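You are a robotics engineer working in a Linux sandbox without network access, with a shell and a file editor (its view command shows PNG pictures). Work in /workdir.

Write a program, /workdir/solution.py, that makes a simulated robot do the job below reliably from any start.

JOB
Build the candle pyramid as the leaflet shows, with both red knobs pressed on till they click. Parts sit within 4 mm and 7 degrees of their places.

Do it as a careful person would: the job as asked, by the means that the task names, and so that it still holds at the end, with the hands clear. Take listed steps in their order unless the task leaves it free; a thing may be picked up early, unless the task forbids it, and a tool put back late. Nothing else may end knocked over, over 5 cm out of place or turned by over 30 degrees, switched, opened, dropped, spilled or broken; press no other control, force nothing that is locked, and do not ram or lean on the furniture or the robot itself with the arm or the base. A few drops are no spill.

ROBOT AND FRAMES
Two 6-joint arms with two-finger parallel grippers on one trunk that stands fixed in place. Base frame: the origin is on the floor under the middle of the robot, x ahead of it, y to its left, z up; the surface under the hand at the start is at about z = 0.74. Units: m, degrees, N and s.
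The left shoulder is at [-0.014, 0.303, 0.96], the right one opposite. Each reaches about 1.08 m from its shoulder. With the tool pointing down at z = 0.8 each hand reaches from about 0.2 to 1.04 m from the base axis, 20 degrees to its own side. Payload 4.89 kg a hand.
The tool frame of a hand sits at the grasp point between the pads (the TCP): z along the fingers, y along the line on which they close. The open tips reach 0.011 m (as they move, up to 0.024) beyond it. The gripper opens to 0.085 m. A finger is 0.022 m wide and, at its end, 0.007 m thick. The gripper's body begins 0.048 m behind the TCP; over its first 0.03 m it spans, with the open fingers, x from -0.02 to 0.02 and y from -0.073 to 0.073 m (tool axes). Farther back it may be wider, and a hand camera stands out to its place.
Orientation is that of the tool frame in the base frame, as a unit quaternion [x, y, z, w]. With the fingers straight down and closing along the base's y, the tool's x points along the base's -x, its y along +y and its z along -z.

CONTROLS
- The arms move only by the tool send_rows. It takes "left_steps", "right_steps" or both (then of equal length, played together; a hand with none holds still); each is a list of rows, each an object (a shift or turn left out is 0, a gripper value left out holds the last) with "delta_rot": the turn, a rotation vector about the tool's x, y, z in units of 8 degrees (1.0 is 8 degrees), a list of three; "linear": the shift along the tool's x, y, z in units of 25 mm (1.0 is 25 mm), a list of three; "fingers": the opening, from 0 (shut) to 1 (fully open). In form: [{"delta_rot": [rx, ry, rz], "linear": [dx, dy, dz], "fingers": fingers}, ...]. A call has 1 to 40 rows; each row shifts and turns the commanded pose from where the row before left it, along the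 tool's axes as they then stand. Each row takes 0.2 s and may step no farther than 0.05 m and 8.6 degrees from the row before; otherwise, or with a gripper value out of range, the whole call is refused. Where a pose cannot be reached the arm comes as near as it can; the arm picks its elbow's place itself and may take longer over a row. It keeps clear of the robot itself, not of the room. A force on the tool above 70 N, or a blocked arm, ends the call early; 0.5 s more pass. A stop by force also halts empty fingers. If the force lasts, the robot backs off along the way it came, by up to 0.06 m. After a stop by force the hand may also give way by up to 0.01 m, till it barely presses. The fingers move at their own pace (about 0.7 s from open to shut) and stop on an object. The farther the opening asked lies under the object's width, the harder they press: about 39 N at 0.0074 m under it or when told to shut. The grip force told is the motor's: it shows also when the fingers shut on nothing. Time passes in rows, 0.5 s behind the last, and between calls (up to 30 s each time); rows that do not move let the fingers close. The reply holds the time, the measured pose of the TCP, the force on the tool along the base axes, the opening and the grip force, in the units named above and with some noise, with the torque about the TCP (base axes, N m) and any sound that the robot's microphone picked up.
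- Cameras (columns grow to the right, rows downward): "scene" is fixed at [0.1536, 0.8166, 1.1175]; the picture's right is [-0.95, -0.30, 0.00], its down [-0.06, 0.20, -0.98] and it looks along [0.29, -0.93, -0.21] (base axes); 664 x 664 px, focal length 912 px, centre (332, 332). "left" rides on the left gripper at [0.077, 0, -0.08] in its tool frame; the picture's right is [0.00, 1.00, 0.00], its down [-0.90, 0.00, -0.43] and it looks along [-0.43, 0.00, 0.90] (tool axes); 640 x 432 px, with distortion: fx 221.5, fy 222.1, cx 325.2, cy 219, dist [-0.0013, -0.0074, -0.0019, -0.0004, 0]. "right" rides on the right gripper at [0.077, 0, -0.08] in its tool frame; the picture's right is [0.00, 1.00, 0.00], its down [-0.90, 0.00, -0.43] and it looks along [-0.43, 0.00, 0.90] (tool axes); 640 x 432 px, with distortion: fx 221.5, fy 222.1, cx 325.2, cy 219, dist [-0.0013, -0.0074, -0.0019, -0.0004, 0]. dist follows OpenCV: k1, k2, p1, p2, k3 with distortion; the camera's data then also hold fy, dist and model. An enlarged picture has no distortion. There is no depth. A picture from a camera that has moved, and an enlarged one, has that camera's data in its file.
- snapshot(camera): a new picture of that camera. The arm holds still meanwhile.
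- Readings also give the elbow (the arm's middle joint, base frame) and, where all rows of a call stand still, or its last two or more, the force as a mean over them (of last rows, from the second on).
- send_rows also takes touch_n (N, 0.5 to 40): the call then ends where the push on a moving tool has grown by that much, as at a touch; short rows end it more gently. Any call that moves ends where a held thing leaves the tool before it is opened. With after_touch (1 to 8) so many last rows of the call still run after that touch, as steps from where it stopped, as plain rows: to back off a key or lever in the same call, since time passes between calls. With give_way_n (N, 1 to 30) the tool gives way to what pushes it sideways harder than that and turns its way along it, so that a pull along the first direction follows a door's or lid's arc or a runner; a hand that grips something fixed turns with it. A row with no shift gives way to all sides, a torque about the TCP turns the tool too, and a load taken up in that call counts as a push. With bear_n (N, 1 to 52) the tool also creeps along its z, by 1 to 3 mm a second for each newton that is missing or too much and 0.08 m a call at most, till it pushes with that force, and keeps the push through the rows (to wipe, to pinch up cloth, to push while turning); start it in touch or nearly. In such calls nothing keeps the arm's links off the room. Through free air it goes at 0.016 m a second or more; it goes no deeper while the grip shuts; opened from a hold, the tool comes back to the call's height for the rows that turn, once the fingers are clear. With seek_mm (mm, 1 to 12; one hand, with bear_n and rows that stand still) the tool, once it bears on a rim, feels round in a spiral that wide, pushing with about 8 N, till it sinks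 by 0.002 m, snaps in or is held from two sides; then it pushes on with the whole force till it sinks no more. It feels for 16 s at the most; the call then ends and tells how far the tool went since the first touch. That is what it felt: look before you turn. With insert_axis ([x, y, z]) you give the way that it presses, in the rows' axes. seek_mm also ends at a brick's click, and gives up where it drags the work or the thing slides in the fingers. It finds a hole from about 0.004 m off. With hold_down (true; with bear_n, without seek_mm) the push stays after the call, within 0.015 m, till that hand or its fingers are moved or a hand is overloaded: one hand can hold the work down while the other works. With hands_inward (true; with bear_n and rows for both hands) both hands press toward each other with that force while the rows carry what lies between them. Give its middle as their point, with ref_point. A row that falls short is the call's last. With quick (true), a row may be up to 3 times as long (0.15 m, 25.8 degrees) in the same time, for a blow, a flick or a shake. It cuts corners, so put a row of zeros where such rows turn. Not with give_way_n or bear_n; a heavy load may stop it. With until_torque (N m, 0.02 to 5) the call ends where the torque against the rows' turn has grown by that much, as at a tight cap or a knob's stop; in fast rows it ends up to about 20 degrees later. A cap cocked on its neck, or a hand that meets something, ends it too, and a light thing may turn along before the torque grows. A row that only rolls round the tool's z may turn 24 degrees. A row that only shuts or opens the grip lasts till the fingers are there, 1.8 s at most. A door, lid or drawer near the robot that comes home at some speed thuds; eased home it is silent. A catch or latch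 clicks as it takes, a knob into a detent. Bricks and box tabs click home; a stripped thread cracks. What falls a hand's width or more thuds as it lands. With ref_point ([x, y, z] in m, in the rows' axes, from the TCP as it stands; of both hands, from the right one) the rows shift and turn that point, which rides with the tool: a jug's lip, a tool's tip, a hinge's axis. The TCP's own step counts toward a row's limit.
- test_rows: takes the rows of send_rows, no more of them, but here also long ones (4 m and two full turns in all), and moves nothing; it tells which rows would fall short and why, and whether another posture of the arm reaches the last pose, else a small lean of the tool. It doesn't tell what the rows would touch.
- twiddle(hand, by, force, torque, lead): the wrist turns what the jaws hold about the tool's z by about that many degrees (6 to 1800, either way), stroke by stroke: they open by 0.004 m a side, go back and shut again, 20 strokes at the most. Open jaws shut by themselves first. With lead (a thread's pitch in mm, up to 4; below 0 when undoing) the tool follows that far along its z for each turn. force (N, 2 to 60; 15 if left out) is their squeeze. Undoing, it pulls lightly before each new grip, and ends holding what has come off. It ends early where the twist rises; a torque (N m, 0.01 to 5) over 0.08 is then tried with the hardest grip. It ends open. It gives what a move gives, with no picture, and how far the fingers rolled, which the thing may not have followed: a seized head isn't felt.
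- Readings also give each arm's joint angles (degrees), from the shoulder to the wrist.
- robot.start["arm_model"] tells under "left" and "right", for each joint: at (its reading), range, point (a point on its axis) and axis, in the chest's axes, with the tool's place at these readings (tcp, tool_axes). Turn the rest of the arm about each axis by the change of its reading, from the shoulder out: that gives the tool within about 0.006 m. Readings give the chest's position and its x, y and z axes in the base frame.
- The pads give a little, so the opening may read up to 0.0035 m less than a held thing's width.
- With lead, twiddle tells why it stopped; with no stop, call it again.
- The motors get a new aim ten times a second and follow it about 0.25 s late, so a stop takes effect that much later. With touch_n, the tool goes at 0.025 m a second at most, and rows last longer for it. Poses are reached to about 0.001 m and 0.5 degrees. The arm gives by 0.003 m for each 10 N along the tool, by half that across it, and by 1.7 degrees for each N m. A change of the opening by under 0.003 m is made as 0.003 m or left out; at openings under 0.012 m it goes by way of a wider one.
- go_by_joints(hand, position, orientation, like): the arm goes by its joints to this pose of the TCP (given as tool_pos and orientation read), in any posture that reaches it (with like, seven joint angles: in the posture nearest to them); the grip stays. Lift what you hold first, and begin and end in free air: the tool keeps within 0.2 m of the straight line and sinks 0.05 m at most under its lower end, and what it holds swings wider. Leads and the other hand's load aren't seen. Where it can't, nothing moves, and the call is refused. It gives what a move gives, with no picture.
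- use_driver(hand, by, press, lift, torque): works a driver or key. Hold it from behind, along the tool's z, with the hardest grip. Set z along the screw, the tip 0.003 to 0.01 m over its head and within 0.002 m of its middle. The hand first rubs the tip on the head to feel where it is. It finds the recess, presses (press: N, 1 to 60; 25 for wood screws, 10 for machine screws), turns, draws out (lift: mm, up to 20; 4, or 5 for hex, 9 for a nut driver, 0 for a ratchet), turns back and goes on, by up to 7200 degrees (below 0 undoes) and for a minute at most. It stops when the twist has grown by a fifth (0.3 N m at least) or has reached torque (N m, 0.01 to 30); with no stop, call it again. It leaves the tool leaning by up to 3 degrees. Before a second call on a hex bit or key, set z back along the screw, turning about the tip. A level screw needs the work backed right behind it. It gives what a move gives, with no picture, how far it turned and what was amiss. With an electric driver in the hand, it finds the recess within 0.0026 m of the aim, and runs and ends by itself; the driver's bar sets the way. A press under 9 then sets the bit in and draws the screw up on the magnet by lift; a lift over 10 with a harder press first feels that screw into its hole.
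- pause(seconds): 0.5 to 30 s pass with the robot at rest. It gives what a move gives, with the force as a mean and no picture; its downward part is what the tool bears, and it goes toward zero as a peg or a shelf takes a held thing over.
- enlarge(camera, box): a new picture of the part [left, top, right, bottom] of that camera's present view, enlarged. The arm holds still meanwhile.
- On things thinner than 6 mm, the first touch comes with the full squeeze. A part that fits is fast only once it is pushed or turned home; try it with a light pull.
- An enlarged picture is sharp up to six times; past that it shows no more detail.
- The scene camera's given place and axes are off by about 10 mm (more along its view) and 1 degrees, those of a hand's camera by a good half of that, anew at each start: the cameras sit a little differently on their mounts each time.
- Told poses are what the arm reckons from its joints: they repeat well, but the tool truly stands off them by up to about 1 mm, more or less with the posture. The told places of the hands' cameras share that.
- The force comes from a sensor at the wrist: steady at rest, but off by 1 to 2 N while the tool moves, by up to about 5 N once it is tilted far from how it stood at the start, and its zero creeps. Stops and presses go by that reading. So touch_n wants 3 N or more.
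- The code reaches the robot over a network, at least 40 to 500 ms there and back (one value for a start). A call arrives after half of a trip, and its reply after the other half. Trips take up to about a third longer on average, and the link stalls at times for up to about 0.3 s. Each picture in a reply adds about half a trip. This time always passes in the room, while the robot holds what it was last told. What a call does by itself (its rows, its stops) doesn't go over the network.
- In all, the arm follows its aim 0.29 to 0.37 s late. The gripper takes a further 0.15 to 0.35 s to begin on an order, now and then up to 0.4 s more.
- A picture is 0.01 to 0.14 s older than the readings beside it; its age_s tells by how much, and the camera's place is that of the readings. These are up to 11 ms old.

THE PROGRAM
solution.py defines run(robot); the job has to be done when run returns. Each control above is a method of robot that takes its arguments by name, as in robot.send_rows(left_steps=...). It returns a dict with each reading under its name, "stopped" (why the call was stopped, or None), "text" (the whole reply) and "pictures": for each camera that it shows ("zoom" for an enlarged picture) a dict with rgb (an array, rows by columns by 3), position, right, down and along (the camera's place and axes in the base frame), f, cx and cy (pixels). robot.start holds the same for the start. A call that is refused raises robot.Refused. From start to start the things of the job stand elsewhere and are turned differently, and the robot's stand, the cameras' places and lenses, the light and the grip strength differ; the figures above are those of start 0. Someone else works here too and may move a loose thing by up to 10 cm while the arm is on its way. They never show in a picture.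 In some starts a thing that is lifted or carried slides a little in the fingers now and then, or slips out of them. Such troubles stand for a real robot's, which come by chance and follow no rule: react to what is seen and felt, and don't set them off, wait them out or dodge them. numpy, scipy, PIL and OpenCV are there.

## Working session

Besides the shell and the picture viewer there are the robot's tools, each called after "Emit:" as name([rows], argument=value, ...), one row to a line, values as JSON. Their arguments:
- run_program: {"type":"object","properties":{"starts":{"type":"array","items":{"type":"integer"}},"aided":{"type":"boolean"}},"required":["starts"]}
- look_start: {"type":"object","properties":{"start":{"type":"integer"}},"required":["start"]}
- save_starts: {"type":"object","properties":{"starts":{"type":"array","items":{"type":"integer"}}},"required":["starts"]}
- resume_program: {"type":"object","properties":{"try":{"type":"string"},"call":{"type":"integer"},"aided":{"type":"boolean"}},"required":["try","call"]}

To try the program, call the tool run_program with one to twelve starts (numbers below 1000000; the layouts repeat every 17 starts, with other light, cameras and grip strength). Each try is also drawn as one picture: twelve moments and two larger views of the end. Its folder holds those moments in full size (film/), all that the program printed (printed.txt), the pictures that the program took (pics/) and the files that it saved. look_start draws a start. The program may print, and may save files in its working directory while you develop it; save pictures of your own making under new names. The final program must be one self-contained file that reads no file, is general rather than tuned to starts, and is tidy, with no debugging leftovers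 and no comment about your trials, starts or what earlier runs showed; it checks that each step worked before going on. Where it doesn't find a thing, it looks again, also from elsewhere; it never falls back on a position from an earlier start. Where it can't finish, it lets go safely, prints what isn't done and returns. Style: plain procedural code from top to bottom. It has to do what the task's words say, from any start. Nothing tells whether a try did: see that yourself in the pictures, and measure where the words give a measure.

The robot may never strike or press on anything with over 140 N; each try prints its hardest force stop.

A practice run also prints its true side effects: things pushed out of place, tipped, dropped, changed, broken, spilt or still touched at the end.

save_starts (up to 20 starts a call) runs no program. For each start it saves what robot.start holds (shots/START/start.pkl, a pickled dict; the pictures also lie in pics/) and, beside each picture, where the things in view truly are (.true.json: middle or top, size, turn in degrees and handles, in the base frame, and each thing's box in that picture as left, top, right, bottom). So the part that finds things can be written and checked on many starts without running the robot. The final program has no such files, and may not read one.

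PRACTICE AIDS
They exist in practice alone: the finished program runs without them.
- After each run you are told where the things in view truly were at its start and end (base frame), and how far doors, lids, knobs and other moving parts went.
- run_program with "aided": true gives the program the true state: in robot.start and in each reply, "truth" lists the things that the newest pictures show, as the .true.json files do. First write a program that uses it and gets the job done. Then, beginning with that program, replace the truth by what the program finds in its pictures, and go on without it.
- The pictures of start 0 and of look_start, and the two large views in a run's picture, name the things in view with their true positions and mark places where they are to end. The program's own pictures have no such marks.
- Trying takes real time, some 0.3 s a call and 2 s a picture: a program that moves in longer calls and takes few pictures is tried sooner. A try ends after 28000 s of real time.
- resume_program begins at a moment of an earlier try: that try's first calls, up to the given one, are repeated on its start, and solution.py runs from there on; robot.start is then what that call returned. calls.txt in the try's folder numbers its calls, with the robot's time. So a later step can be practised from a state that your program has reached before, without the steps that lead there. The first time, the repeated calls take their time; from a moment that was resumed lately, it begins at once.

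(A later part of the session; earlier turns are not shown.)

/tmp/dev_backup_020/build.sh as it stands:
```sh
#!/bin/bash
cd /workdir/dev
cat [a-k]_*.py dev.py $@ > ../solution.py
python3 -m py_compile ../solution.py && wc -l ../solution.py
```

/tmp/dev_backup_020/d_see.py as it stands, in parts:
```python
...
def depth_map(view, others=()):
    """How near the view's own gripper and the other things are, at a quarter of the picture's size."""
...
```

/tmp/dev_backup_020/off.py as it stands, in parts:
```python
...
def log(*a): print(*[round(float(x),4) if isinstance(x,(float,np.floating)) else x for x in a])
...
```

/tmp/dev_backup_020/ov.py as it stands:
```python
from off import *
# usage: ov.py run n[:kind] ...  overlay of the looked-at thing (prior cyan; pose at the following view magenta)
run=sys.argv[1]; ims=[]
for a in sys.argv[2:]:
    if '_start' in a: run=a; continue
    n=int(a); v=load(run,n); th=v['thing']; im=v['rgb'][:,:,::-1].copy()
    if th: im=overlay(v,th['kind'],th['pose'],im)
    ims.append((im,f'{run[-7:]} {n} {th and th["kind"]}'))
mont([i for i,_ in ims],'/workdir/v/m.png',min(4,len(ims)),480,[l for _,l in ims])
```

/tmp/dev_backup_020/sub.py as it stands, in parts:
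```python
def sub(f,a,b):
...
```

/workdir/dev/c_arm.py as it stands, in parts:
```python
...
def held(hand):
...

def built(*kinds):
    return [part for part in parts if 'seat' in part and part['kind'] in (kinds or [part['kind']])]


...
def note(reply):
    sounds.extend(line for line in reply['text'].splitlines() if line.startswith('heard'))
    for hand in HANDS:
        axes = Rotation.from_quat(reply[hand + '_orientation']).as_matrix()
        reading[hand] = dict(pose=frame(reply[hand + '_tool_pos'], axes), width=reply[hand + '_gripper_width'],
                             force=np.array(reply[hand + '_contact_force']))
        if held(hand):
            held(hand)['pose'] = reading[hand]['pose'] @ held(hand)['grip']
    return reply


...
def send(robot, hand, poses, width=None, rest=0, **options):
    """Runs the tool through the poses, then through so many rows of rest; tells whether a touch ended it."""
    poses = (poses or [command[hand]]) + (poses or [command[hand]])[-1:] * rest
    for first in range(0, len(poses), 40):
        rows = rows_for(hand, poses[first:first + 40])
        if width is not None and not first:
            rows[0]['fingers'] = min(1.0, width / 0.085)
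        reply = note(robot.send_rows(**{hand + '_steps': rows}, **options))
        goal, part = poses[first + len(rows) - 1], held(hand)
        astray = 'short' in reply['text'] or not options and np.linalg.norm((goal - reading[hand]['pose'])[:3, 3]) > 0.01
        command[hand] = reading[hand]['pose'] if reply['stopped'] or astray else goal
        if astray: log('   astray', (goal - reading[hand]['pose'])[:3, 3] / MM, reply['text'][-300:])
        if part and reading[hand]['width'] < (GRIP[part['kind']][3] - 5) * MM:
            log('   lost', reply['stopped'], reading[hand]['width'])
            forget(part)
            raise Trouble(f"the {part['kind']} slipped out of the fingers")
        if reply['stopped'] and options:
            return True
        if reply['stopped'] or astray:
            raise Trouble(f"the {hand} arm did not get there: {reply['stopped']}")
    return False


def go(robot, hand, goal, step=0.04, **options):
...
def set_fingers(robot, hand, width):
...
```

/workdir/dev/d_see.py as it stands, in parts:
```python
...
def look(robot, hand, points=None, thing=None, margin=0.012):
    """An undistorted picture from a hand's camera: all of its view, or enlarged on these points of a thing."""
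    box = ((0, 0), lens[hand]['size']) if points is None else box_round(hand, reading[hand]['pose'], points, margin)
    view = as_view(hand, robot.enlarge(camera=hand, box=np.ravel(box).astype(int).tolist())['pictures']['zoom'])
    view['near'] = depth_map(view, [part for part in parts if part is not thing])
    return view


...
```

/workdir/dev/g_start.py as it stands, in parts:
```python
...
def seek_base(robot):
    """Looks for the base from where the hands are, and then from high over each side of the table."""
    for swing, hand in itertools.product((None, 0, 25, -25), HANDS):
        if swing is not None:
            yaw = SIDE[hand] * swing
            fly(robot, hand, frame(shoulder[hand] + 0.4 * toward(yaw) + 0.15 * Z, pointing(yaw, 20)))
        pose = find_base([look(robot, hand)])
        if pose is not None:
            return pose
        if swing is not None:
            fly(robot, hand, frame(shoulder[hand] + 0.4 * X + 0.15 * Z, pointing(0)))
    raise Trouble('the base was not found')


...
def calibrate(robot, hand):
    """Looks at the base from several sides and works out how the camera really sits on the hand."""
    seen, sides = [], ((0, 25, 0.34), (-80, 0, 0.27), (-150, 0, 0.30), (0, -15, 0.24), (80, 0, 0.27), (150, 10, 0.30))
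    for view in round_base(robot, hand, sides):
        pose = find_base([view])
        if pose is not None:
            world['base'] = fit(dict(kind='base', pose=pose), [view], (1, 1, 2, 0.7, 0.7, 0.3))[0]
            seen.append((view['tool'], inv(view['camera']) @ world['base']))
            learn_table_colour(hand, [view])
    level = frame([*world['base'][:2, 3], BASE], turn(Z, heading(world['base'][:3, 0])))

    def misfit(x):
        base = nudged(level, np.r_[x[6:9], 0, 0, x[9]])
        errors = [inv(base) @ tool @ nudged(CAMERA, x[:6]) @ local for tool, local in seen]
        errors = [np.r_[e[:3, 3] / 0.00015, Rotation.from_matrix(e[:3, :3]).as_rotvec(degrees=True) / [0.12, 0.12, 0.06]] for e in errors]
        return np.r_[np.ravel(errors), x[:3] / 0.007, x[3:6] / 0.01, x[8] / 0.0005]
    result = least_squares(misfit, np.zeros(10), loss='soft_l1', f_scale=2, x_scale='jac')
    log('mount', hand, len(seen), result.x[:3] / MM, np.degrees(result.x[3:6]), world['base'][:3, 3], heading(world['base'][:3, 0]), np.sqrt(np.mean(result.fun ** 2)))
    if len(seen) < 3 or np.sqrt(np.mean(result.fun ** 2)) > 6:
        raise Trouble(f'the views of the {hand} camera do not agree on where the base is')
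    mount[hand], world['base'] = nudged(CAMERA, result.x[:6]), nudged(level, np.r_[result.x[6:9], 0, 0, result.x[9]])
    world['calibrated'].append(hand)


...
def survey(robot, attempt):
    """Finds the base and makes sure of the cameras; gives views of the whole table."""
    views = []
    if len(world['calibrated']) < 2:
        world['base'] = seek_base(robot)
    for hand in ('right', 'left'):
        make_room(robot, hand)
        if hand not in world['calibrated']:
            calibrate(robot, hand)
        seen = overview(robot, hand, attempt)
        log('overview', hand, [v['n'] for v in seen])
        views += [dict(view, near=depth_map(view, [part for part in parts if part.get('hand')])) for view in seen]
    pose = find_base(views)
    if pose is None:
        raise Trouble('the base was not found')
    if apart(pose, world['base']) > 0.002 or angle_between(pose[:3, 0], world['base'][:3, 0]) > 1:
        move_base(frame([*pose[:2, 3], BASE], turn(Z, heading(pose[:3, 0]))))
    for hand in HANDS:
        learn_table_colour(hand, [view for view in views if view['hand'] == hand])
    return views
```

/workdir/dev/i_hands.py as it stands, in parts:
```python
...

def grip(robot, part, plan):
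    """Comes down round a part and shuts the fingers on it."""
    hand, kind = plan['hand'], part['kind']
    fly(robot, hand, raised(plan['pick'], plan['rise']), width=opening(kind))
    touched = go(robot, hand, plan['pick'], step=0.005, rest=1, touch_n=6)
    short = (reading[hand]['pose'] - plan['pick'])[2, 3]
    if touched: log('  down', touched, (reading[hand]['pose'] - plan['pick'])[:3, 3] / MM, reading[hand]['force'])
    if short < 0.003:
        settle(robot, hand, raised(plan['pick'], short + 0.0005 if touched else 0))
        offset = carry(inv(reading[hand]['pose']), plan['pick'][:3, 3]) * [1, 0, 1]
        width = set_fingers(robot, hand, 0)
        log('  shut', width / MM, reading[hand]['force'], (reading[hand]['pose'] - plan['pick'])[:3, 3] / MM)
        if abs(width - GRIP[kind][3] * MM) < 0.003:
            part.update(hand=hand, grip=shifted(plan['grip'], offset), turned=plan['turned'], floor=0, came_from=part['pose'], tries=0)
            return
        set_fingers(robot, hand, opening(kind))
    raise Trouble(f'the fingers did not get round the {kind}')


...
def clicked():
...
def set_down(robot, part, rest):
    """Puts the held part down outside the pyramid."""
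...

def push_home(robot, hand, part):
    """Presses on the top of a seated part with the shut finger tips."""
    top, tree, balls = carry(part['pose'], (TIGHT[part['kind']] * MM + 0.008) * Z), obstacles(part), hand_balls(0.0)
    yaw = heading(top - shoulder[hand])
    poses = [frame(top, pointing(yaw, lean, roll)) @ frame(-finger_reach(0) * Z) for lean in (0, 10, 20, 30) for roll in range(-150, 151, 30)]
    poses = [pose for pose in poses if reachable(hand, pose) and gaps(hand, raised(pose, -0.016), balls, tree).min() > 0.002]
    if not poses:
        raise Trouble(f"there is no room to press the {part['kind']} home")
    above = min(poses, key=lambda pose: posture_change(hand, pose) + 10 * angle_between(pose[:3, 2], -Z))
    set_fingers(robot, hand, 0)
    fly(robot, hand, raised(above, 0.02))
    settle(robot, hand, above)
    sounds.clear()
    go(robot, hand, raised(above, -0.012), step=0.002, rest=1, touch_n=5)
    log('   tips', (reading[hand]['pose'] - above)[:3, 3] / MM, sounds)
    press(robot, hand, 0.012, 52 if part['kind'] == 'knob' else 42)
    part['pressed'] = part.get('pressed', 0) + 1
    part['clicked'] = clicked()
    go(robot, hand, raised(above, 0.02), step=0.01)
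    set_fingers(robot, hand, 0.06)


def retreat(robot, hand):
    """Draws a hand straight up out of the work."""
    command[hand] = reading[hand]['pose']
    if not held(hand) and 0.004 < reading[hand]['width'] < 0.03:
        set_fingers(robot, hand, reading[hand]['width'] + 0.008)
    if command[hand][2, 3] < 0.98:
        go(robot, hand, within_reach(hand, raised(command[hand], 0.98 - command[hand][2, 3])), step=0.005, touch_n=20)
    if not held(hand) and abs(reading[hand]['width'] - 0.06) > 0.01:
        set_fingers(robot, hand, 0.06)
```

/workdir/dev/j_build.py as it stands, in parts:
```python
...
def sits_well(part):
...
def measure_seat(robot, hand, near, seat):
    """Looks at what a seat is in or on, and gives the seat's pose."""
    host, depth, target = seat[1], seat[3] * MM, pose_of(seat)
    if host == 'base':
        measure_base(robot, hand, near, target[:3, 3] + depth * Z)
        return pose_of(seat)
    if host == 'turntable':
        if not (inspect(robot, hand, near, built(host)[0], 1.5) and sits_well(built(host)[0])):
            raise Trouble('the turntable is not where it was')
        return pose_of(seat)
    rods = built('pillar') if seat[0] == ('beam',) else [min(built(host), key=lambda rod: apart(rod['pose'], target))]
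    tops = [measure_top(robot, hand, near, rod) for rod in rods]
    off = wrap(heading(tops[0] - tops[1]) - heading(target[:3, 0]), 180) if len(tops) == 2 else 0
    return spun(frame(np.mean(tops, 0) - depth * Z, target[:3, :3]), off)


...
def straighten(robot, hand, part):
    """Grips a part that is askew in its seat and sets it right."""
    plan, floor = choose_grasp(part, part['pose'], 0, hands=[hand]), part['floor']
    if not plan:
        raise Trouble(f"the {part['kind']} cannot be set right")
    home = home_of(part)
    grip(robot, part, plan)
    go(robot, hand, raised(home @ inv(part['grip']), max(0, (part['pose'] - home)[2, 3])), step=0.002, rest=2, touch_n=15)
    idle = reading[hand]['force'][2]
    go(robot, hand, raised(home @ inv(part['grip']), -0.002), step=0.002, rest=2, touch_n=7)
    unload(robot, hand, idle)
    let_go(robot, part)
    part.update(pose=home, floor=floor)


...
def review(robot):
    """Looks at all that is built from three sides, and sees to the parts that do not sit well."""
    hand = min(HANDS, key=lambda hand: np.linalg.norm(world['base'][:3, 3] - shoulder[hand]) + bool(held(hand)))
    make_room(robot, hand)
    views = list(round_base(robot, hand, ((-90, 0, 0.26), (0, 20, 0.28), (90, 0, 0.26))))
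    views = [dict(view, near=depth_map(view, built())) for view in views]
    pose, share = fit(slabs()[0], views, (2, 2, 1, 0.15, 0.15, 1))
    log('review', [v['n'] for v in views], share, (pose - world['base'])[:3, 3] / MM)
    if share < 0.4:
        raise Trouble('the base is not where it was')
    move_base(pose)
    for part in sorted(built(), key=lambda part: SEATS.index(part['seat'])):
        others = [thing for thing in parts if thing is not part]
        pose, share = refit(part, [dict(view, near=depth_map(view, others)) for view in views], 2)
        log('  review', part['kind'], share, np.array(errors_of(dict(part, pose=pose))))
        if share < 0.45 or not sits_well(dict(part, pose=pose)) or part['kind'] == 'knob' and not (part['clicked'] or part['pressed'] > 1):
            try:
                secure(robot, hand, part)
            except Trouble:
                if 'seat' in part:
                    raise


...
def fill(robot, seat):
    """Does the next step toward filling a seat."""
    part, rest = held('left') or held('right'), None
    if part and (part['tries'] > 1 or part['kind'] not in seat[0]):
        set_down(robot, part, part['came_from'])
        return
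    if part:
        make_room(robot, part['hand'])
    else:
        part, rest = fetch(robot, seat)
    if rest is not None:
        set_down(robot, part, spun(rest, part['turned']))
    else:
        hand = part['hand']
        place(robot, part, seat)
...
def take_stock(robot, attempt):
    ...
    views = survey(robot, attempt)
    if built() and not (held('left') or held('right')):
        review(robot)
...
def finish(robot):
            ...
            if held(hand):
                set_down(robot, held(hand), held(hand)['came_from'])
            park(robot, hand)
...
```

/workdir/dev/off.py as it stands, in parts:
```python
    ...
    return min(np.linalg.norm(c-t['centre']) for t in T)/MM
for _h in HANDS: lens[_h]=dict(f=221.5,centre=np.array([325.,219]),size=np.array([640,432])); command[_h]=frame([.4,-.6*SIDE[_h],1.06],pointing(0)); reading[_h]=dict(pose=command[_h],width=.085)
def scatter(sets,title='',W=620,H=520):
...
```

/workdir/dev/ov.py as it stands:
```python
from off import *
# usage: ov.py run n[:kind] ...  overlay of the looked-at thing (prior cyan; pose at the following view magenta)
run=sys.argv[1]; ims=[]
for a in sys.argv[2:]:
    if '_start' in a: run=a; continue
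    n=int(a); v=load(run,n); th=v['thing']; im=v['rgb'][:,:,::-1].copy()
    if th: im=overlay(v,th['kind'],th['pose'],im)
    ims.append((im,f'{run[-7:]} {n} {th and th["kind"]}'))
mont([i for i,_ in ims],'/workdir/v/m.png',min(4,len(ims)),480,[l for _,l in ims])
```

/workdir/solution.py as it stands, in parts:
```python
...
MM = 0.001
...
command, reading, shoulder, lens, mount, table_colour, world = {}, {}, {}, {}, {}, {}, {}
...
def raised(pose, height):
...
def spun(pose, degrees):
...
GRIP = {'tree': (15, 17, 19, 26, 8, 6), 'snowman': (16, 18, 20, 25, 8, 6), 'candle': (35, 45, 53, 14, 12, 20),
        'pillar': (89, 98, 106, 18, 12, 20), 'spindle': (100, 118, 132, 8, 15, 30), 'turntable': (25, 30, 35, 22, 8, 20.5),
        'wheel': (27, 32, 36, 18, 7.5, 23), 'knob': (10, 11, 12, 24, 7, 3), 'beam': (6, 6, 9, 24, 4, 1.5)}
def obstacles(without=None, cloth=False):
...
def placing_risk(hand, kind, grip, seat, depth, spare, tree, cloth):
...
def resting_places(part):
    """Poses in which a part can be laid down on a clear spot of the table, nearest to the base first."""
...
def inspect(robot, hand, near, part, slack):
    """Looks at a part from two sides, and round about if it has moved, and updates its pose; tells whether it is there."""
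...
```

```bash
cd /workdir/dev; cat > /tmp/e.py <<'EOF'
from sub import *
sub('g_start.py',"np.sqrt(np.mean(result.fun ** 2)) > 6","np.sqrt(np.mean(result.fun ** 2)) > 3.5")
sub('g_start.py',"""        if pose is not None:
            return pose
""","""        if pose is not None:
            return spun(pose, 180 * (pose[:3, 1] @ pose[:3, 3] < 0))
""")
sub('g_start.py',"""        views += [dict(view, near=depth_map(view, [part for part in parts if part.get('hand')])) for view in seen]
""","""        views += seen
""")
sub('d_see.py',"[part for part in parts if part is not thing])\n    return view","[part for part in parts if part is not thing and (points is not None or 'hand' in part)])\n    return view")
sub('i_hands.py',"def grip(robot","def seize(robot")
sub('j_build.py',"""    grip(robot, part, plan)
    go(robot, hand, raised(plan['pick']""","""    seize(robot, part, plan)
    go(robot, hand, raised(plan['pick']""")
sub('j_build.py',"""    grip(robot, part, plan)
""","""    seize(robot, part, plan)
    seat = part.pop('seat')
""")
sub('j_build.py',"part.update(pose=home, floor=floor)","part.update(seat=seat, pose=home, floor=floor)")
sub('i_hands.py',"""    part['pressed'] = part.get('pressed', 0) + 1
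    part['clicked'] = clicked()
""","""    part.update(pressed=part['pressed'] + 1, clicked=part['clicked'] or clicked())
""")
sub('i_hands.py',"""    if not held(hand) and 0.004 < reading[hand]['width'] < 0.03:
        set_fingers(robot, hand, reading[hand]['width'] + 0.008)
""","""    if not held(hand) and reading[hand]['width'] > 0.003 and reading[hand]['squeeze'] > 8:
        set_fingers(robot, hand, reading[hand]['width'] + 0.012)
""")
sub('c_arm.py',"force=np.array(reply[hand + '_contact_force']))","squeeze=reply[hand + '_gripper_force'], force=np.array(reply[hand + '_contact_force']))")
sub('c_arm.py',"if part and reading[hand]['width'] < (GRIP[part['kind']][3] - 5) * MM:","if part and (reading[hand]['width'] < 0.003 or 'left the tool' in reply['text']):")
sub('c_arm.py',"log('   lost', reply['stopped'], reading[hand]['width'])","log('   lost', reply['stopped'], reading[hand]['width'], part['pose'][:3, 3], sounds)")
sub('c_arm.py',"reply['text'][-300:])","reply['stopped'])")
sub('c_arm.py',"""def built(*kinds):""","""def in_hand():
    return held('left') or held('right')


def built(*kinds):""")
sub('j_build.py',"part, rest = held('left') or held('right'), None","part, rest = in_hand(), None")
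sub('j_build.py',"if built() and not (held('left') or held('right')):","if built() and not in_hand():")
sub('j_build.py',"and not (held('left') or held('right')):","and not in_hand():")
sub('j_build.py',"""        set_down(robot, part, part['came_from'])
        return
""","""        put_back(robot, part)
        review(robot)
        return
""")
sub('j_build.py',"set_down(robot, held(hand), held(hand)['came_from'])","put_back(robot, held(hand))")
sub('i_hands.py',"def push_home(","""def put_back(robot, part):
    \"\"\"Puts the held part back where it came from, or else on a clear spot of the table.\"\"\"
    tree, cloth = obstacles(), cKDTree(world['cloth'])
    rests = [part['came_from']] + [spun(rest, a) for rest in resting_places(part) for a in range(0, 360, 30)]
    rests = (rest for rest in rests if placing_risk(part['hand'], part['kind'], part['grip'], rest, 0, 0.005, tree, cloth) < np.inf)
    set_down(robot, part, next(rests, part['came_from']))


def push_home(""")
sub('j_build.py',"np.linalg.norm(world['base'][:3, 3] - shoulder[hand]) + bool(held(hand)))","np.linalg.norm(world['base'][:3, 3] - shoulder[hand]))")
sub('j_build.py',"for part in sorted(built(), key","for part in built('wheel') or sorted(built(), key")
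sub('j_build.py',"if not (inspect(robot, hand, near, built(host)[0], 1.5) and sits_well(built(host)[0])):","if not inspect(robot, hand, near, built(host)[0], 1.5):")
sub('off.py',"width=.085)","width=.085,squeeze=0)")
EOF
PYTHONPATH=. python3 /tmp/e.py; ./build.sh; cat > lint.py <<'EOF'
import ast,builtins,sys
t=ast.parse(open(sys.argv[1]).read()); G=set(dir(builtins))
for n in t.body:
    for m in ast.walk(n) if not isinstance(n,(ast.FunctionDef,ast.ClassDef)) else [n]:
        if isinstance(m,(ast.FunctionDef,ast.ClassDef)): G.add(m.name)
        elif isinstance(m,ast.Name) and isinstance(m.ctx,ast.Store): G.add(m.id)
        elif isinstance(m,ast.alias): G.add((m.asname or m.name).split('.')[0])
used=set()
for f in t.body:
    L=set(); U=set()
    for m in ast.walk(f):
        if isinstance(m,ast.Name): (L if isinstance(m.ctx,ast.Store) else U).add(m.id)
        elif isinstance(m,ast.arg): L.add(m.arg)
        elif isinstance(m,ast.FunctionDef) and m is not f: L.add(m.name)
        elif isinstance(m,ast.ExceptHandler) and m.name: L.add(m.name)
    used|=U
    if U-L-G: print('undefined in',getattr(f,'name','top'),U-L-G)
    if isinstance(f,ast.FunctionDef):
        if L-U-{'_'}: print('unused in',f.name,L-U-{'_'})
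        if '-s' in sys.argv and L&(G-set(dir(builtins))): print('shadows in',f.name,L&(G-set(dir(builtins))))
print('unused globals',G-used-set(dir(builtins)))
EOF
python3 lint.py ../solution.py
```

```text
1749 ../solution.py
unused in risk {'pitch'}
unused globals {'os'}
```

Emit:
run_program(starts=[13,1,5,7,10,3])

```text
start 13: the program ran to its end; ended at 1306 s after 859 calls; force stops 0; side effects: none; picture: runs/021_start13/film.png
truly, at the start (base frame, m): pyramid base middle [0.483, -0.324, 0.751], turned 46.0 degrees; thin candle middle [0.427, -0.048, 0.778], turned -85.0 degrees; thin candle middle [0.433, -0.117, 0.778], turned -85.0 degrees; thin candle middle [0.483, -0.043, 0.778], turned -85.0 degrees; thin candle middle [0.489, -0.113, 0.778], turned -85.0 degrees; turned pillar middle [0.538, -0.014, 0.814], turned -85.0 degrees; turned pillar middle [0.547, -0.133, 0.814], turned -85.0 degrees; wooden tree middle [0.37, -0.052, 0.778], turned -85.0 degrees; wooden snowman middle [0.376, -0.122, 0.777], turned -85.0 degrees; thin spindle middle [0.542, -0.073, 0.817], turned -85.0 degrees; white turntable middle [0.435, -0.535, 0.767], turned -90.0 degrees; green beam middle [0.352, -0.575, 0.764], turned -90.0 degrees; vane wheel middle [0.523, -0.652, 0.778], turned -90.0 degrees; round knob middle [0.415, -0.658, 0.768], turned -15.0 degrees; round knob middle [0.356, -0.711, 0.768], turned 115.0 degrees; green t-shirt middle [0.729, -0.04, 0.775], its own corners (two of the hem, then the upper outer ends) [[0.631, -0.061, 0.742], [0.721, -0.075, 0.741], [0.8, -0.11, 0.741], [0.694, 0.058, 0.741]], the middle of its top edge [0.826, -0.001, 0.748], 22% lying open
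truly, at the end (base frame, m): pyramid base middle [0.483, -0.324, 0.751], turned 46.0 degrees; thin candle middle [0.484, -0.396, 0.781], turned -130.0 degrees; thin candle middle [0.555, -0.322, 0.781], turned -99.0 degrees; thin candle middle [0.411, -0.325, 0.781], turned -115.0 degrees; thin candle middle [0.483, -0.251, 0.782], turned -100.0 degrees; turned pillar middle [0.532, -0.273, 0.816], turned -115.0 degrees; turned pillar middle [0.435, -0.374, 0.816], turned -115.0 degrees; wooden tree middle [0.508, -0.347, 0.791], turned -148.0 degrees; wooden snowman middle [0.46, -0.301, 0.791], turned 65.0 degrees; thin spindle middle [0.484, -0.324, 0.841], turned -137.0 degrees; white turntable middle [0.484, -0.324, 0.771], turned -134.0 degrees; green beam middle [0.352, -0.574, 0.764], turned -90.0 degrees; vane wheel middle [0.523, -0.652, 0.778], turned -90.0 degrees; round knob middle [0.415, -0.658, 0.768], turned -15.0 degrees; round knob middle [0.356, -0.711, 0.768], turned 115.0 degrees; large peg board middle [0.47, -0.605, 0.749], turned -90.0 degrees
Setback: the base is not where it was.
Setback: the pillar is not where it was.
Setback: the pillar is not where it was.
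Setback: the turntable cannot be set right.
Setback: the turntable cannot be set right.
Setback: the turntable cannot be set right.
Setback: the right hand has no clear way.
Not done: beam not in place, knob not in place, knob not in place, wheel not in place, turntable askew, tree askew, snowman askew.

start 1: the program ran to its end; ended at 1038 s after 771 calls; force stops 0; side effects: none; picture: runs/021_start1/film.png
truly, at the start (base frame, m): pyramid base middle [0.639, 0.068, 0.751], turned -53.0 degrees; thin candle middle [0.429, 0.209, 0.778], turned -45.0 degrees; thin candle middle [0.478, 0.159, 0.778], turned -45.0 degrees; thin candle middle [0.469, 0.248, 0.778], turned -45.0 degrees; thin candle middle [0.518, 0.198, 0.778], turned -45.0 degrees; turned pillar middle [0.492, 0.306, 0.814], turned -45.0 degrees; turned pillar middle [0.576, 0.22, 0.814], turned -45.0 degrees; wooden tree middle [0.388, 0.169, 0.778], turned -45.0 degrees; wooden snowman middle [0.437, 0.119, 0.777], turned -45.0 degrees; thin spindle middle [0.534, 0.263, 0.817], turned -45.0 degrees; white turntable middle [0.772, -0.127, 0.767], turned -48.0 degrees; green beam middle [0.737, -0.213, 0.764], turned -48.0 degrees; vane wheel middle [0.968, -0.19, 0.778], turned -121.0 degrees; round knob middle [0.816, -0.229, 0.768], turned 132.0 degrees; round knob middle [0.816, -0.311, 0.768], turned -80.0 degrees; green t-shirt middle [0.614, 0.416, 0.775], its own corners (two of the hem, then the upper outer ends) [[0.56, 0.332, 0.742], [0.634, 0.386, 0.741], [0.715, 0.417, 0.741], [0.521, 0.461, 0.741]], the middle of its top edge [0.655, 0.512, 0.748], 22% lying open
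truly, at the end (base frame, m): pyramid base middle [0.639, 0.068, 0.751], turned -53.0 degrees; thin candle middle [0.648, 0.139, 0.781], turned -53.0 degrees; thin candle middle [0.71, 0.058, 0.781], turned -53.0 degrees; thin candle middle [0.567, 0.078, 0.781], turned -69.0 degrees; thin candle middle [0.628, -0.004, 0.781], turned -53.0 degrees; turned pillar middle [0.681, 0.012, 0.816], turned -69.0 degrees; turned pillar middle [0.597, 0.124, 0.816], turned -53.0 degrees; wooden tree middle [0.611, 0.05, 0.791], turned -55.0 degrees; wooden snowman middle [0.666, 0.087, 0.791], turned -38.0 degrees; thin spindle middle [0.639, 0.069, 0.841], turned -74.0 degrees; white turntable middle [0.639, 0.068, 0.771], turned -56.0 degrees; green beam middle [0.639, 0.068, 0.866], turned -53.0 degrees; vane wheel middle [0.639, 0.069, 0.917], turned -89.0 degrees; round knob middle [0.597, 0.124, 0.883], turned 154.0 degrees; round knob middle [0.681, 0.012, 0.883], turned -58.0 degrees; green t-shirt middle [0.614, 0.416, 0.775], its own corners (two of the hem, then the upper outer ends) [[0.56, 0.332, 0.742], [0.634, 0.386, 0.741], [0.715, 0.417, 0.741], [0.521, 0.461, 0.741]], the middle of its top edge [0.655, 0.512, 0.748], 22% lying open
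The pyramid is built.

start 5: the program ran to its end; ended at 959 s after 463 calls; force stops 0; side effects: none; picture: runs/021_start5/film.png
truly, at the start (base frame, m): pyramid base middle [0.63, 0.21, 0.751], turned -50.0 degrees; thin candle middle [0.422, 0.365, 0.778], turned -49.0 degrees; thin candle middle [0.468, 0.312, 0.778], turned -49.0 degrees; thin candle middle [0.464, 0.402, 0.778], turned -49.0 degrees; thin candle middle [0.51, 0.349, 0.778], turned -49.0 degrees; turned pillar middle [0.49, 0.458, 0.814], turned -49.0 degrees; turned pillar middle [0.57, 0.368, 0.814], turned -49.0 degrees; wooden tree middle [0.345, 0.252, 0.752], turned 146.0 degrees; wooden snowman middle [0.489, 0.189, 0.751], turned 82.0 degrees; thin spindle middle [0.53, 0.413, 0.817], turned -49.0 degrees; white turntable middle [0.761, 0.01, 0.767], turned -38.0 degrees; green beam middle [0.741, -0.08, 0.764], turned -38.0 degrees; vane wheel middle [0.907, 0.007, 0.778], turned -38.0 degrees; round knob middle [0.875, -0.117, 0.768], turned -163.0 degrees; round knob middle [0.855, -0.172, 0.768], turned 86.0 degrees; green t-shirt middle [0.614, 0.558, 0.775], its own corners (two of the hem, then the upper outer ends) [[0.56, 0.473, 0.742], [0.634, 0.527, 0.741], [0.715, 0.558, 0.741], [0.521, 0.602, 0.741]], the middle of its top edge [0.655, 0.654, 0.748], 22% lying open
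truly, at the end (base frame, m): pyramid base middle [0.63, 0.21, 0.751], turned -50.0 degrees; thin candle middle [0.422, 0.365, 0.778], turned -49.0 degrees; thin candle middle [0.468, 0.312, 0.778], turned -49.0 degrees; thin candle middle [0.464, 0.402, 0.778], turned -49.0 degrees; thin candle middle [0.51, 0.349, 0.778], turned -49.0 degrees; turned pillar middle [0.49, 0.458, 0.814], turned -49.0 degrees; turned pillar middle [0.57, 0.368, 0.814], turned -49.0 degrees; wooden tree middle [0.707, -0.101, 0.752], turned -159.0 degrees; wooden snowman middle [0.656, 0.231, 0.791], turned 54.0 degrees; thin spindle middle [0.53, 0.413, 0.817], turned -49.0 degrees; white turntable middle [0.63, 0.21, 0.771], turned -50.0 degrees; green beam middle [0.741, -0.08, 0.764], turned -38.0 degrees; vane wheel middle [0.907, 0.007, 0.778], turned -38.0 degrees; round knob middle [0.875, -0.117, 0.768], turned -163.0 degrees; round knob middle [0.855, -0.172, 0.768], turned 86.0 degrees; desk lamp middle [0.736, -0.651, 1.088], turned -135.0 degrees
Setback: the tree slipped out of the fingers.
Setback: the tree cannot be taken.
Setback: the tree cannot be taken.
Setback: the tree cannot be taken.
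Setback: the tree cannot be taken.
Setback: the tree cannot be taken.
Setback: the tree cannot be taken.
Not done: tree or snowman not in place, candle not in place, candle not in place, candle not in place, candle not in place, pillar not in place, pillar not in place, spindle not in place, beam not in place, knob not in place, knob not in place, wheel not in place.

start 7: the program ran to its end; ended at 1291 s after 847 calls; force stops 0; side effects: none; picture: runs/021_start7/film.png
truly, at the start (base frame, m): pyramid base middle [0.715, 0.106, 0.751], turned 58.0 degrees; thin candle middle [0.464, 0.242, 0.778], turned -45.0 degrees; thin candle middle [0.514, 0.193, 0.778], turned -45.0 degrees; thin candle middle [0.504, 0.282, 0.778], turned -45.0 degrees; thin candle middle [0.553, 0.232, 0.778], turned -45.0 degrees; turned pillar middle [0.526, 0.34, 0.814], turned -45.0 degrees; turned pillar middle [0.611, 0.255, 0.814], turned -45.0 degrees; wooden tree middle [0.42, 0.09, 0.751], turned 155.0 degrees; wooden snowman middle [0.321, 0.182, 0.752], turned 13.0 degrees; thin spindle middle [0.569, 0.297, 0.817], turned -45.0 degrees; white turntable middle [0.81, -0.085, 0.767], turned -45.0 degrees; green beam middle [0.78, -0.172, 0.764], turned -45.0 degrees; vane wheel middle [0.955, -0.104, 0.778], turned -45.0 degrees; round knob middle [0.916, -0.233, 0.768], turned 111.0 degrees; round knob middle [0.882, -0.261, 0.768], turned 32.0 degrees; green t-shirt middle [0.65, 0.451, 0.775], its own corners (two of the hem, then the upper outer ends) [[0.596, 0.367, 0.742], [0.669, 0.421, 0.741], [0.75, 0.452, 0.741], [0.556, 0.496, 0.741]], the middle of its top edge [0.691, 0.548, 0.748], 22% lying open
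truly, at the end (base frame, m): pyramid base middle [0.715, 0.105, 0.751], turned 58.0 degrees; thin candle middle [0.785, 0.122, 0.781], turned -136.0 degrees; thin candle middle [0.732, 0.035, 0.781], turned -62.0 degrees; thin candle middle [0.645, 0.089, 0.782], turned -62.0 degrees; thin candle middle [0.699, 0.175, 0.781], turned -47.0 degrees; turned pillar middle [0.752, 0.165, 0.816], turned -92.0 degrees; turned pillar middle [0.678, 0.046, 0.816], turned -61.0 degrees; wooden tree middle [0.688, 0.124, 0.791], turned -153.0 degrees; wooden snowman middle [0.742, 0.087, 0.791], turned 119.0 degrees; thin spindle middle [0.715, 0.105, 0.841], turned -64.0 degrees; white turntable middle [0.715, 0.105, 0.771], turned -124.0 degrees; green beam middle [0.715, 0.106, 0.866], turned 58.0 degrees; vane wheel middle [0.715, 0.105, 0.917], turned -13.0 degrees; round knob middle [0.752, 0.165, 0.883], turned 141.0 degrees; round knob middle [0.678, 0.046, 0.883], turned 61.0 degrees; green t-shirt middle [0.65, 0.451, 0.775], its own corners (two of the hem, then the upper outer ends) [[0.596, 0.367, 0.742], [0.669, 0.421, 0.741], [0.75, 0.452, 0.741], [0.556, 0.496, 0.741]], the middle of its top edge [0.691, 0.548, 0.748], 22% lying open
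The pyramid is built.

start 10: the program ran to its end; ended at 1178 s after 878 calls; force stops 0; side effects: none; picture: runs/021_start10/film.png
truly, at the start (base frame, m): pyramid base middle [0.642, 0.056, 0.751], turned -33.0 degrees; thin candle middle [0.436, 0.244, 0.778], turned -47.0 degrees; thin candle middle [0.484, 0.193, 0.778], turned -47.0 degrees; thin candle middle [0.476, 0.283, 0.778], turned -47.0 degrees; thin candle middle [0.524, 0.232, 0.778], turned -47.0 degrees; turned pillar middle [0.5, 0.34, 0.814], turned -47.0 degrees; turned pillar middle [0.583, 0.253, 0.814], turned -47.0 degrees; wooden tree middle [0.324, 0.158, 0.751], turned -32.0 degrees; wooden snowman middle [0.518, 0.07, 0.751], turned -152.0 degrees; thin spindle middle [0.542, 0.296, 0.817], turned -47.0 degrees; white turntable middle [0.771, -0.131, 0.767], turned -45.0 degrees; green beam middle [0.741, -0.218, 0.764], turned -45.0 degrees; vane wheel middle [0.977, -0.187, 0.778], turned -90.0 degrees; round knob middle [0.821, -0.23, 0.768], turned 135.0 degrees; round knob middle [0.855, -0.331, 0.768], turned -101.0 degrees; green t-shirt middle [0.614, 0.416, 0.775], its own corners (two of the hem, then the upper outer ends) [[0.56, 0.332, 0.742], [0.634, 0.386, 0.741], [0.715, 0.417, 0.741], [0.521, 0.461, 0.741]], the middle of its top edge [0.655, 0.512, 0.748], 22% lying open
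truly, at the end (base frame, m): pyramid base middle [0.642, 0.056, 0.751], turned -33.0 degrees; thin candle middle [0.436, 0.244, 0.778], turned -47.0 degrees; thin candle middle [0.484, 0.193, 0.778], turned -47.0 degrees; thin candle middle [0.476, 0.283, 0.778], turned -47.0 degrees; thin candle middle [0.524, 0.232, 0.778], turned -47.0 degrees; turned pillar middle [0.5, 0.34, 0.814], turned -47.0 degrees; turned pillar middle [0.583, 0.253, 0.814], turned -47.0 degrees; wooden tree middle [0.738, 0.171, 0.752], turned -120.0 degrees; wooden snowman middle [0.664, 0.081, 0.791], turned -19.0 degrees; thin spindle middle [0.542, 0.296, 0.817], turned -47.0 degrees; white turntable middle [0.642, 0.056, 0.771], turned -41.0 degrees; green beam middle [0.741, -0.218, 0.764], turned -45.0 degrees; vane wheel middle [0.977, -0.187, 0.778], turned -90.0 degrees; round knob middle [0.821, -0.23, 0.768], turned 135.0 degrees; round knob middle [0.855, -0.331, 0.768], turned -101.0 degrees; green t-shirt middle [0.614, 0.416, 0.775], its own corners (two of the hem, then the upper outer ends) [[0.56, 0.332, 0.742], [0.634, 0.386, 0.741], [0.715, 0.417, 0.741], [0.521, 0.461, 0.741]], the middle of its top edge [0.655, 0.512, 0.748], 22% lying open
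Setback: the tree is not in its seat.
Setback: the tree is not where it was.
Setback: the turntable does not sit right.
Setback: the turntable does not sit right.
Setback: the turntable does not sit right.
Setback: the turntable does not sit right.
Setback: the turntable does not sit right.
Not done: tree or snowman not in place, candle not in place, candle not in place, candle not in place, candle not in place, pillar not in place, pillar not in place, spindle not in place, beam not in place, knob not in place, knob not in place, wheel not in place, snowman askew.

start 3: the program ran to its end; ended at 1504 s after 943 calls; force stops 0; side effects: none; picture: runs/021_start3/film.png
truly, at the start (base frame, m): pyramid base middle [0.751, 0.036, 0.751], turned 139.0 degrees; thin candle middle [0.503, 0.161, 0.778], turned -46.0 degrees; thin candle middle [0.551, 0.111, 0.778], turned -46.0 degrees; thin candle middle [0.543, 0.2, 0.778], turned -46.0 degrees; thin candle middle [0.591, 0.15, 0.778], turned -46.0 degrees; turned pillar middle [0.566, 0.258, 0.814], turned -46.0 degrees; turned pillar middle [0.65, 0.172, 0.814], turned -46.0 degrees; wooden tree middle [0.361, 0.117, 0.751], turned -65.0 degrees; wooden snowman middle [0.511, 0.071, 0.777], turned -46.0 degrees; thin spindle middle [0.608, 0.215, 0.817], turned -46.0 degrees; white turntable middle [0.804, -0.187, 0.767], turned -41.0 degrees; green beam middle [0.789, -0.289, 0.764], turned 134.0 degrees; vane wheel middle [0.95, -0.198, 0.778], turned -41.0 degrees; round knob middle [0.86, -0.282, 0.768], turned 139.0 degrees; round knob middle [0.905, -0.322, 0.768], turned 139.0 degrees; small peg board middle [0.547, 0.156, 0.749], turned -46.0 degrees
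truly, at the end (base frame, m): pyramid base middle [0.751, 0.036, 0.751], turned 139.0 degrees; thin candle middle [0.747, 0.108, 0.781], turned -42.0 degrees; thin candle middle [0.824, 0.041, 0.781], turned -41.0 degrees; thin candle middle [0.68, 0.03, 0.781], turned -56.0 degrees; thin candle middle [0.757, -0.036, 0.781], turned -57.0 degrees; turned pillar middle [0.699, 0.081, 0.816], turned -57.0 degrees; turned pillar middle [0.805, -0.01, 0.816], turned -57.0 degrees; wooden tree middle [0.773, 0.06, 0.791], turned -26.0 degrees; wooden snowman middle [0.729, 0.011, 0.791], turned -43.0 degrees; thin spindle middle [0.751, 0.035, 0.841], turned -70.0 degrees; white turntable middle [0.751, 0.035, 0.771], turned -42.0 degrees; green beam middle [0.752, 0.036, 0.866], turned 139.0 degrees; vane wheel middle [0.751, 0.035, 0.917], turned -41.0 degrees; round knob middle [0.805, -0.01, 0.883], turned 157.0 degrees; round knob middle [0.699, 0.081, 0.883], turned 173.0 degrees
Setback: the left arm did not get there: stopped in row 9 (left hand): the arm was blocked; the commanded pose is now the measured one.
Setback: the left arm did not get there: stopped in row 7 (left hand): the arm was blocked; the commanded pose is now the measured one.
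Setback: the left arm did not get there: stopped in row 2 (left hand): the arm was blocked; the commanded pose is now the measured one.
Setback: the left arm did not get there: stopped in row 16 (left hand): the arm was blocked (hand on something outside); the commanded pose is now the measured one.
Setback: the knob cannot be taken.
The pyramid is built.
```

```bash
cd /workdir; cat > dev/show.sh <<'EOF'
#!/bin/bash
# usage: show.sh run [from_time [to_time]]
echo == $1; grep -v -E "cal |found|overview|board|leaflet|carry|   grip|  shut" /workdir/runs/$1/log.txt | sed 's/np.float64//g; s/  */ /g' | awk -F'[[|]' -v a=${2:-0} -v b=${3:-99999} '$2>=a && $2<=b' | cut -c1-${W:-150}
EOF
grep -n TROUBLE runs/021_*/log.txt | cut -c1-110; dev/show.sh 021_start13 600 900
```

```text
runs/021_start10/log.txt:54:[202|154] TROUBLE the tree is not in its seat
runs/021_start10/log.txt:93:[370|258] TROUBLE the tree is not where it was
runs/021_start10/log.txt:115:[534|387] TROUBLE the turntable does not sit right
runs/021_start10/log.txt:133:[676|497] TROUBLE the turntable does not sit right
runs/021_start10/log.txt:155:[840|624] TROUBLE the turntable does not sit right
runs/021_start10/log.txt:177:[1006|751] TROUBLE the turntable does not sit right
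runs/021_start10/log.txt:199:[1165|874] TROUBLE the turntable does not sit right
runs/021_start13/log.txt:87:[461|274] TROUBLE the base is not where it was
runs/021_start13/log.txt:187:[948|570] TROUBLE the pillar is not where it was
runs/021_start13/log.txt:205:[1017|610] TROUBLE the pillar is not where it was
runs/021_start13/log.txt:228:[1112|662] TROUBLE the turntable cannot be set right
runs/021_start13/log.txt:236:[1175|701] TROUBLE the turntable cannot be set right
runs/021_start13/log.txt:246:[1246|748] TROUBLE the turntable cannot be set right
runs/021_start13/log.txt:353:[1254|857] TROUBLE the right hand has no clear way
runs/021_start3/log.txt:43:[195|113] TROUBLE the left arm did not get there: stopped in row 9 (left hand): the
runs/021_start3/log.txt:45:[240|142] TROUBLE the left arm did not get there: stopped in row 7 (left hand): the
runs/021_start3/log.txt:47:[241|144] TROUBLE the left arm did not get there: stopped in row 2 (left hand): the
runs/021_start3/log.txt:80:[384|230] TROUBLE the left arm did not get there: stopped in row 16 (left hand): th
runs/021_start3/log.txt:240:[1209|783] TROUBLE the knob cannot be taken
runs/021_start5/log.txt:50:[204|149] TROUBLE the tree slipped out of the fingers
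runs/021_start5/log.txt:84:[357|239] TROUBLE the tree cannot be taken
runs/021_start5/log.txt:106:[470|284] TROUBLE the tree cannot be taken
runs/021_start5/log.txt:128:[582|328] TROUBLE the tree cannot be taken
runs/021_start5/log.txt:150:[696|372] TROUBLE the tree cannot be taken
runs/021_start5/log.txt:172:[808|416] TROUBLE the tree cannot be taken
runs/021_start5/log.txt:194:[920|460] TROUBLE the tree cannot be taken
== 021_start13
[609|361] inspect candle [76, 77] share 0.81 moved [-0.73 -0.69 0.71] at [ 0.48 -0.25 0.75] tilt 1.98
[609|361] seated candle True 0.69 0.69 1.98 False
[609|361] candle (51, -51, -11) right ('slant', (0.0), 'firm', (11.0), 'cost', (0.07)) 
[620|368] inspect candle [78, 79] share 0.86 moved [-0.38 1.14 1.41] at [ 0.48 -0.04 0.75] tilt 0.14
[620|368] candle (51, -51, -11) right ('slant', (0.0), 'firm', (11.0), 'cost', (0.01)) 
[648|385] base [80, 81] share 0.55 moved [ 0.66 -0.97 -0. ] -0.15 0.03
[664|394] lower [ 0.32 -0.37 -0.61] [0.9 0.2 0.1] True []
[674|402] inspect candle [83, 84] share 0.83 moved [-0.64 -0.12 0.11] at [ 0.41 -0.32 0.75] tilt 0.27
[674|402] seated candle True 0.5 0.11 0.27 False
[674|402] pillar (70, 0, -10) right ('slant', (0.0), 'firm', (11.0), 'cost', (0.03)) 
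[685|409] inspect pillar [85, 86] share 0.63 moved [-1.49 -0.29 0.33] at [ 0.55 -0.13 0.75] tilt 0.17
[685|409] pillar (70, 0, -10) right ('slant', (0.0), 'firm', (11.0), 'cost', (0.03)) 
[714|426] base [87, 88] share 0.56 moved [0.39 0.84 0.87] -0.16 0.06
[729|435] lower [-0.01 -0.26 -0.16] [ 0. -0.2 6.8] False []
[743|445] inspect pillar [90, 91] share 0.61 moved [-0.33 0.08 -0.02] at [ 0.43 -0.37 0.75] tilt 0.17
[743|445] seated pillar True 0.37 -0.02 0.17 False
[743|445] pillar (-70, 0, -10) right ('slant', (0.0), 'firm', (11.0), 'cost', (0.04)) 
[754|452] inspect pillar [92, 93] share 0.62 moved [-1.24 0.08 0.28] at [ 0.54 -0.01 0.75] tilt 0.27
[754|452] pillar (-70, 0, -10) right ('slant', (0.0), 'firm', (11.0), 'cost', (0.02)) 
[783|469] base [94, 95] share 0.63 moved [-1.56 0.96 -0.2 ] 0.56 0.06
[793|475] lower [ 0.47 -0.88 -0.19] [-0.3 -0.3 4.7] False []
[807|485] inspect pillar [97, 98] share 0.62 moved [ 0.2 -0.87 0.46] at [ 0.53 -0.27 0.75] tilt 0.1
[807|485] seated pillar True 0.97 0.46 0.1 False
[822|494] review [99, 100, 101] 0.97 [ 0.59 -1.53 -0.21]
[822|494] review turntable 0.84 [ 0.3 -0.06 0.64]
[822|494] review snowman 0.79 [1.17 0.33 0.35]
[822|494] review tree 0.72 [ 0.67 -0.21 0.15]
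[822|494] review candle 0.91 [ 0.12 -0.79 0.72]
[822|494] review candle 0.86 [ 0.35 -0.81 0.79]
[822|494] review candle 0.92 [0.84 0.72 2.21]
[822|494] review candle 0.81 [ 0.24 -0.1 0.13]
[822|494] review pillar 0.7 [ 0.67 -0.03 0.66]
[822|494] review pillar 0.9 [0.47 0.25 0.18]
[822|494] spindle (0, 0, 19) right ('slant', (0.0), 'firm', (11.0), 'cost', (0.01)) 
[835|501] inspect spindle [102, 103] share 0.93 moved [-0.53 0.4 -0.12] at [ 0.54 -0.07 0.75] tilt 0.22
[835|501] spindle (0, 0, 19) right ('slant', (0.0), 'firm', (11.0), 'cost', (0.0)) 
[868|518] inspect turntable [104, 105] share 0.51 moved [ 0.16 -0.66 -0.35] at [ 0.48 -0.32 0.75] tilt 0.09
[876|524] near 0.84 [(0.76, 0), (0.76, 0), (0.72, 1), (0.71, 1), (0.29, 15)]
[876|524] again turntable [106, 107] share 0.76 moved [ 0.52 -0.78 -1.08] tilt 0.3
[894|532] lower [1.07 0.03 1.3 ] [0.4 0.4 0.8] True []
```

```bash
cd /workdir; grep mount runs/021_*/log.txt | cut -c1-150; dev/show.sh 021_start13 380 520;  dev/show.sh 021_start13 895 1115; cd dev; python3 ov.py 021_start13 87 94 95 104 112 113 114 115
```

```text
runs/021_start1/log.txt:[30|23] mount right 5 [ -1.47  -5.08 -14.5 ] [-0.11  0.23 -0.14] [0.64 0.06 0.75] -53.19 0.96
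runs/021_start1/log.txt:[73|55] mount left 6 [3.14 4.13 3.29] [-0.41  0.1   0.24] [0.65 0.07 0.76] -52.42 0.71
runs/021_start10/log.txt:[26|23] mount right 6 [-0.58  2.61  6.14] [ 0.37 -0.15 -0.  ] [0.64 0.06 0.77] -32.84 0.94
runs/021_start10/log.txt:[67|55] mount left 6 [-3.81 -2.24 -1.85] [ 0.5  -0.27 -0.6 ] [0.64 0.05 0.76] -33.27 0.82
runs/021_start13/log.txt:[32|20] mount right 5 [-1.92 -5.14  3.54] [-0.07 -0.04  0.1 ] [ 0.48 -0.33  0.76] -134.45 0.71
runs/021_start13/log.txt:[80|49] mount left 6 [ 2.37 -1.74  4.84] [-0.06 -0.07  0.5 ] [ 0.48 -0.32  0.76] -133.37 0.95
runs/021_start3/log.txt:[34|23] mount right 6 [ 2.09 -0.45  0.37] [-0.53 -0.1   0.12] [0.75 0.04 0.76] -40.44 1.05
runs/021_start3/log.txt:[84|55] mount left 6 [ 4.15 -0.93  4.11] [0.03 0.03 0.14] [0.75 0.04 0.76] -41.14 0.8
runs/021_start5/log.txt:[27|23] mount right 6 [-3.33 -0.85 -0.78] [0.56 0.24 0.39] [0.63 0.21 0.76] -49.55 0.87
runs/021_start5/log.txt:[66|55] mount left 6 [-0.47  0.33  8.66] [-0.59 -0.13  0.23] [0.64 0.21 0.77] -49.42 1.18
runs/021_start7/log.txt:[32|23] mount right 6 [5.32 3.15 6.04] [-0.21  0.63  0.56] [0.71 0.12 0.76] -121.98 1.14
runs/021_start7/log.txt:[80|55] mount left 6 [ 5.36 -2.79  5.35] [ 0.34 -0.07 -0.14] [0.71 0.11 0.77] -122.02 1.02
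== 021_start13
[400|233] base [51, 52] share 0.7 moved [-0.04 0.7 -0.05] 0.03 0.03
[415|242] lower [ 0.58 -0.51 -0.09] [0.7 0.3 0.7] True []
[424|250] inspect candle [54, 55] share 0.74 moved [ 0.02 -0.46 -0.77] at [ 0.48 -0.4 0.75] tilt 0.45
[424|250] seated candle True 0.47 -0.77 0.45 False
[424|250] candle (-51, 51, -11) right ('slant', (0.0), 'firm', (11.0), 'cost', (0.0)) 
[435|257] inspect candle [56, 57] share 0.83 moved [-0.3 0.94 -1.31] at [ 0.43 -0.12 0.75] tilt 0.2
[435|257] candle (-51, 51, -11) right ('slant', (0.0), 'firm', (11.0), 'cost', (0.01)) 
[461|274] base [58, 59] share 0.41 moved [-0.9 0.51 0.12] -0.23 0.04
[461|274] TROUBLE the base is not where it was
[494|295] find base 0.81 0.78 [ 0.48 -0.32 0.76] -134.07
== 021_start13
[904|540] inspect spindle [109, 110] share 0.87 moved [0.35 0.22 0.15] at [ 0.48 -0.32 0.77] tilt 0.43
[904|540] seated spindle True 0.55 0.15 0.43 False
[904|540] beam (0, 0, 100) right ('slant', (0.0), 'firm', (7.0), 'cost', (0.44)) 
[914|547] inspect beam [111, 112] share 0.62 moved [ 0.43 -0.32 0.1 ] at [ 0.35 -0.57 0.76] tilt 0.31
[914|547] beam (0, 0, 100) right ('slant', (0.0), 'firm', (7.0), 'cost', (0.31)) 
[942|564] top pillar [113, 114] share 0.51 moved [-0.2 1.65 0. ] tilt 0.11
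[948|570] top pillar [115, 116] share 0.27 moved [-0.88 2.23 -0.13] tilt 0.84
[948|570] TROUBLE the pillar is not where it was
[982|594] find base 0.64 0.55 [ 0.48 -0.32 0.76] -133.95
[1011|604] top pillar [124, 125] share 0.34 moved [ 0.63 -0.47 0.13] tilt 0.2
[1017|610] top pillar [126, 127] share 0.3 moved [-0.62 1.98 -0.11] tilt 0.71
[1017|610] TROUBLE the pillar is not where it was
[1050|634] find base 0.57 0.54 [ 0.48 -0.32 0.76] -134.17
[1079|643] lower [-0.44 0.75 0.07] [ 0.6 -0.3 0.6] True []
[1103|656] review [136, 137, 138] 0.97 [ 0.15 0.17 -0.05]
[1103|656] review turntable 0.83 [ 0.6 -0.36 23.01]
[1112|662] inspect turntable [139, 140] share 0.57 moved [-0.45 0.65 0.1 ] at [ 0.48 -0.32 0.75] tilt 0.1
[1112|662] seated turntable True 0.69 -0.91 23.08 False
[1112|662] TROUBLE the turntable cannot be set right
```

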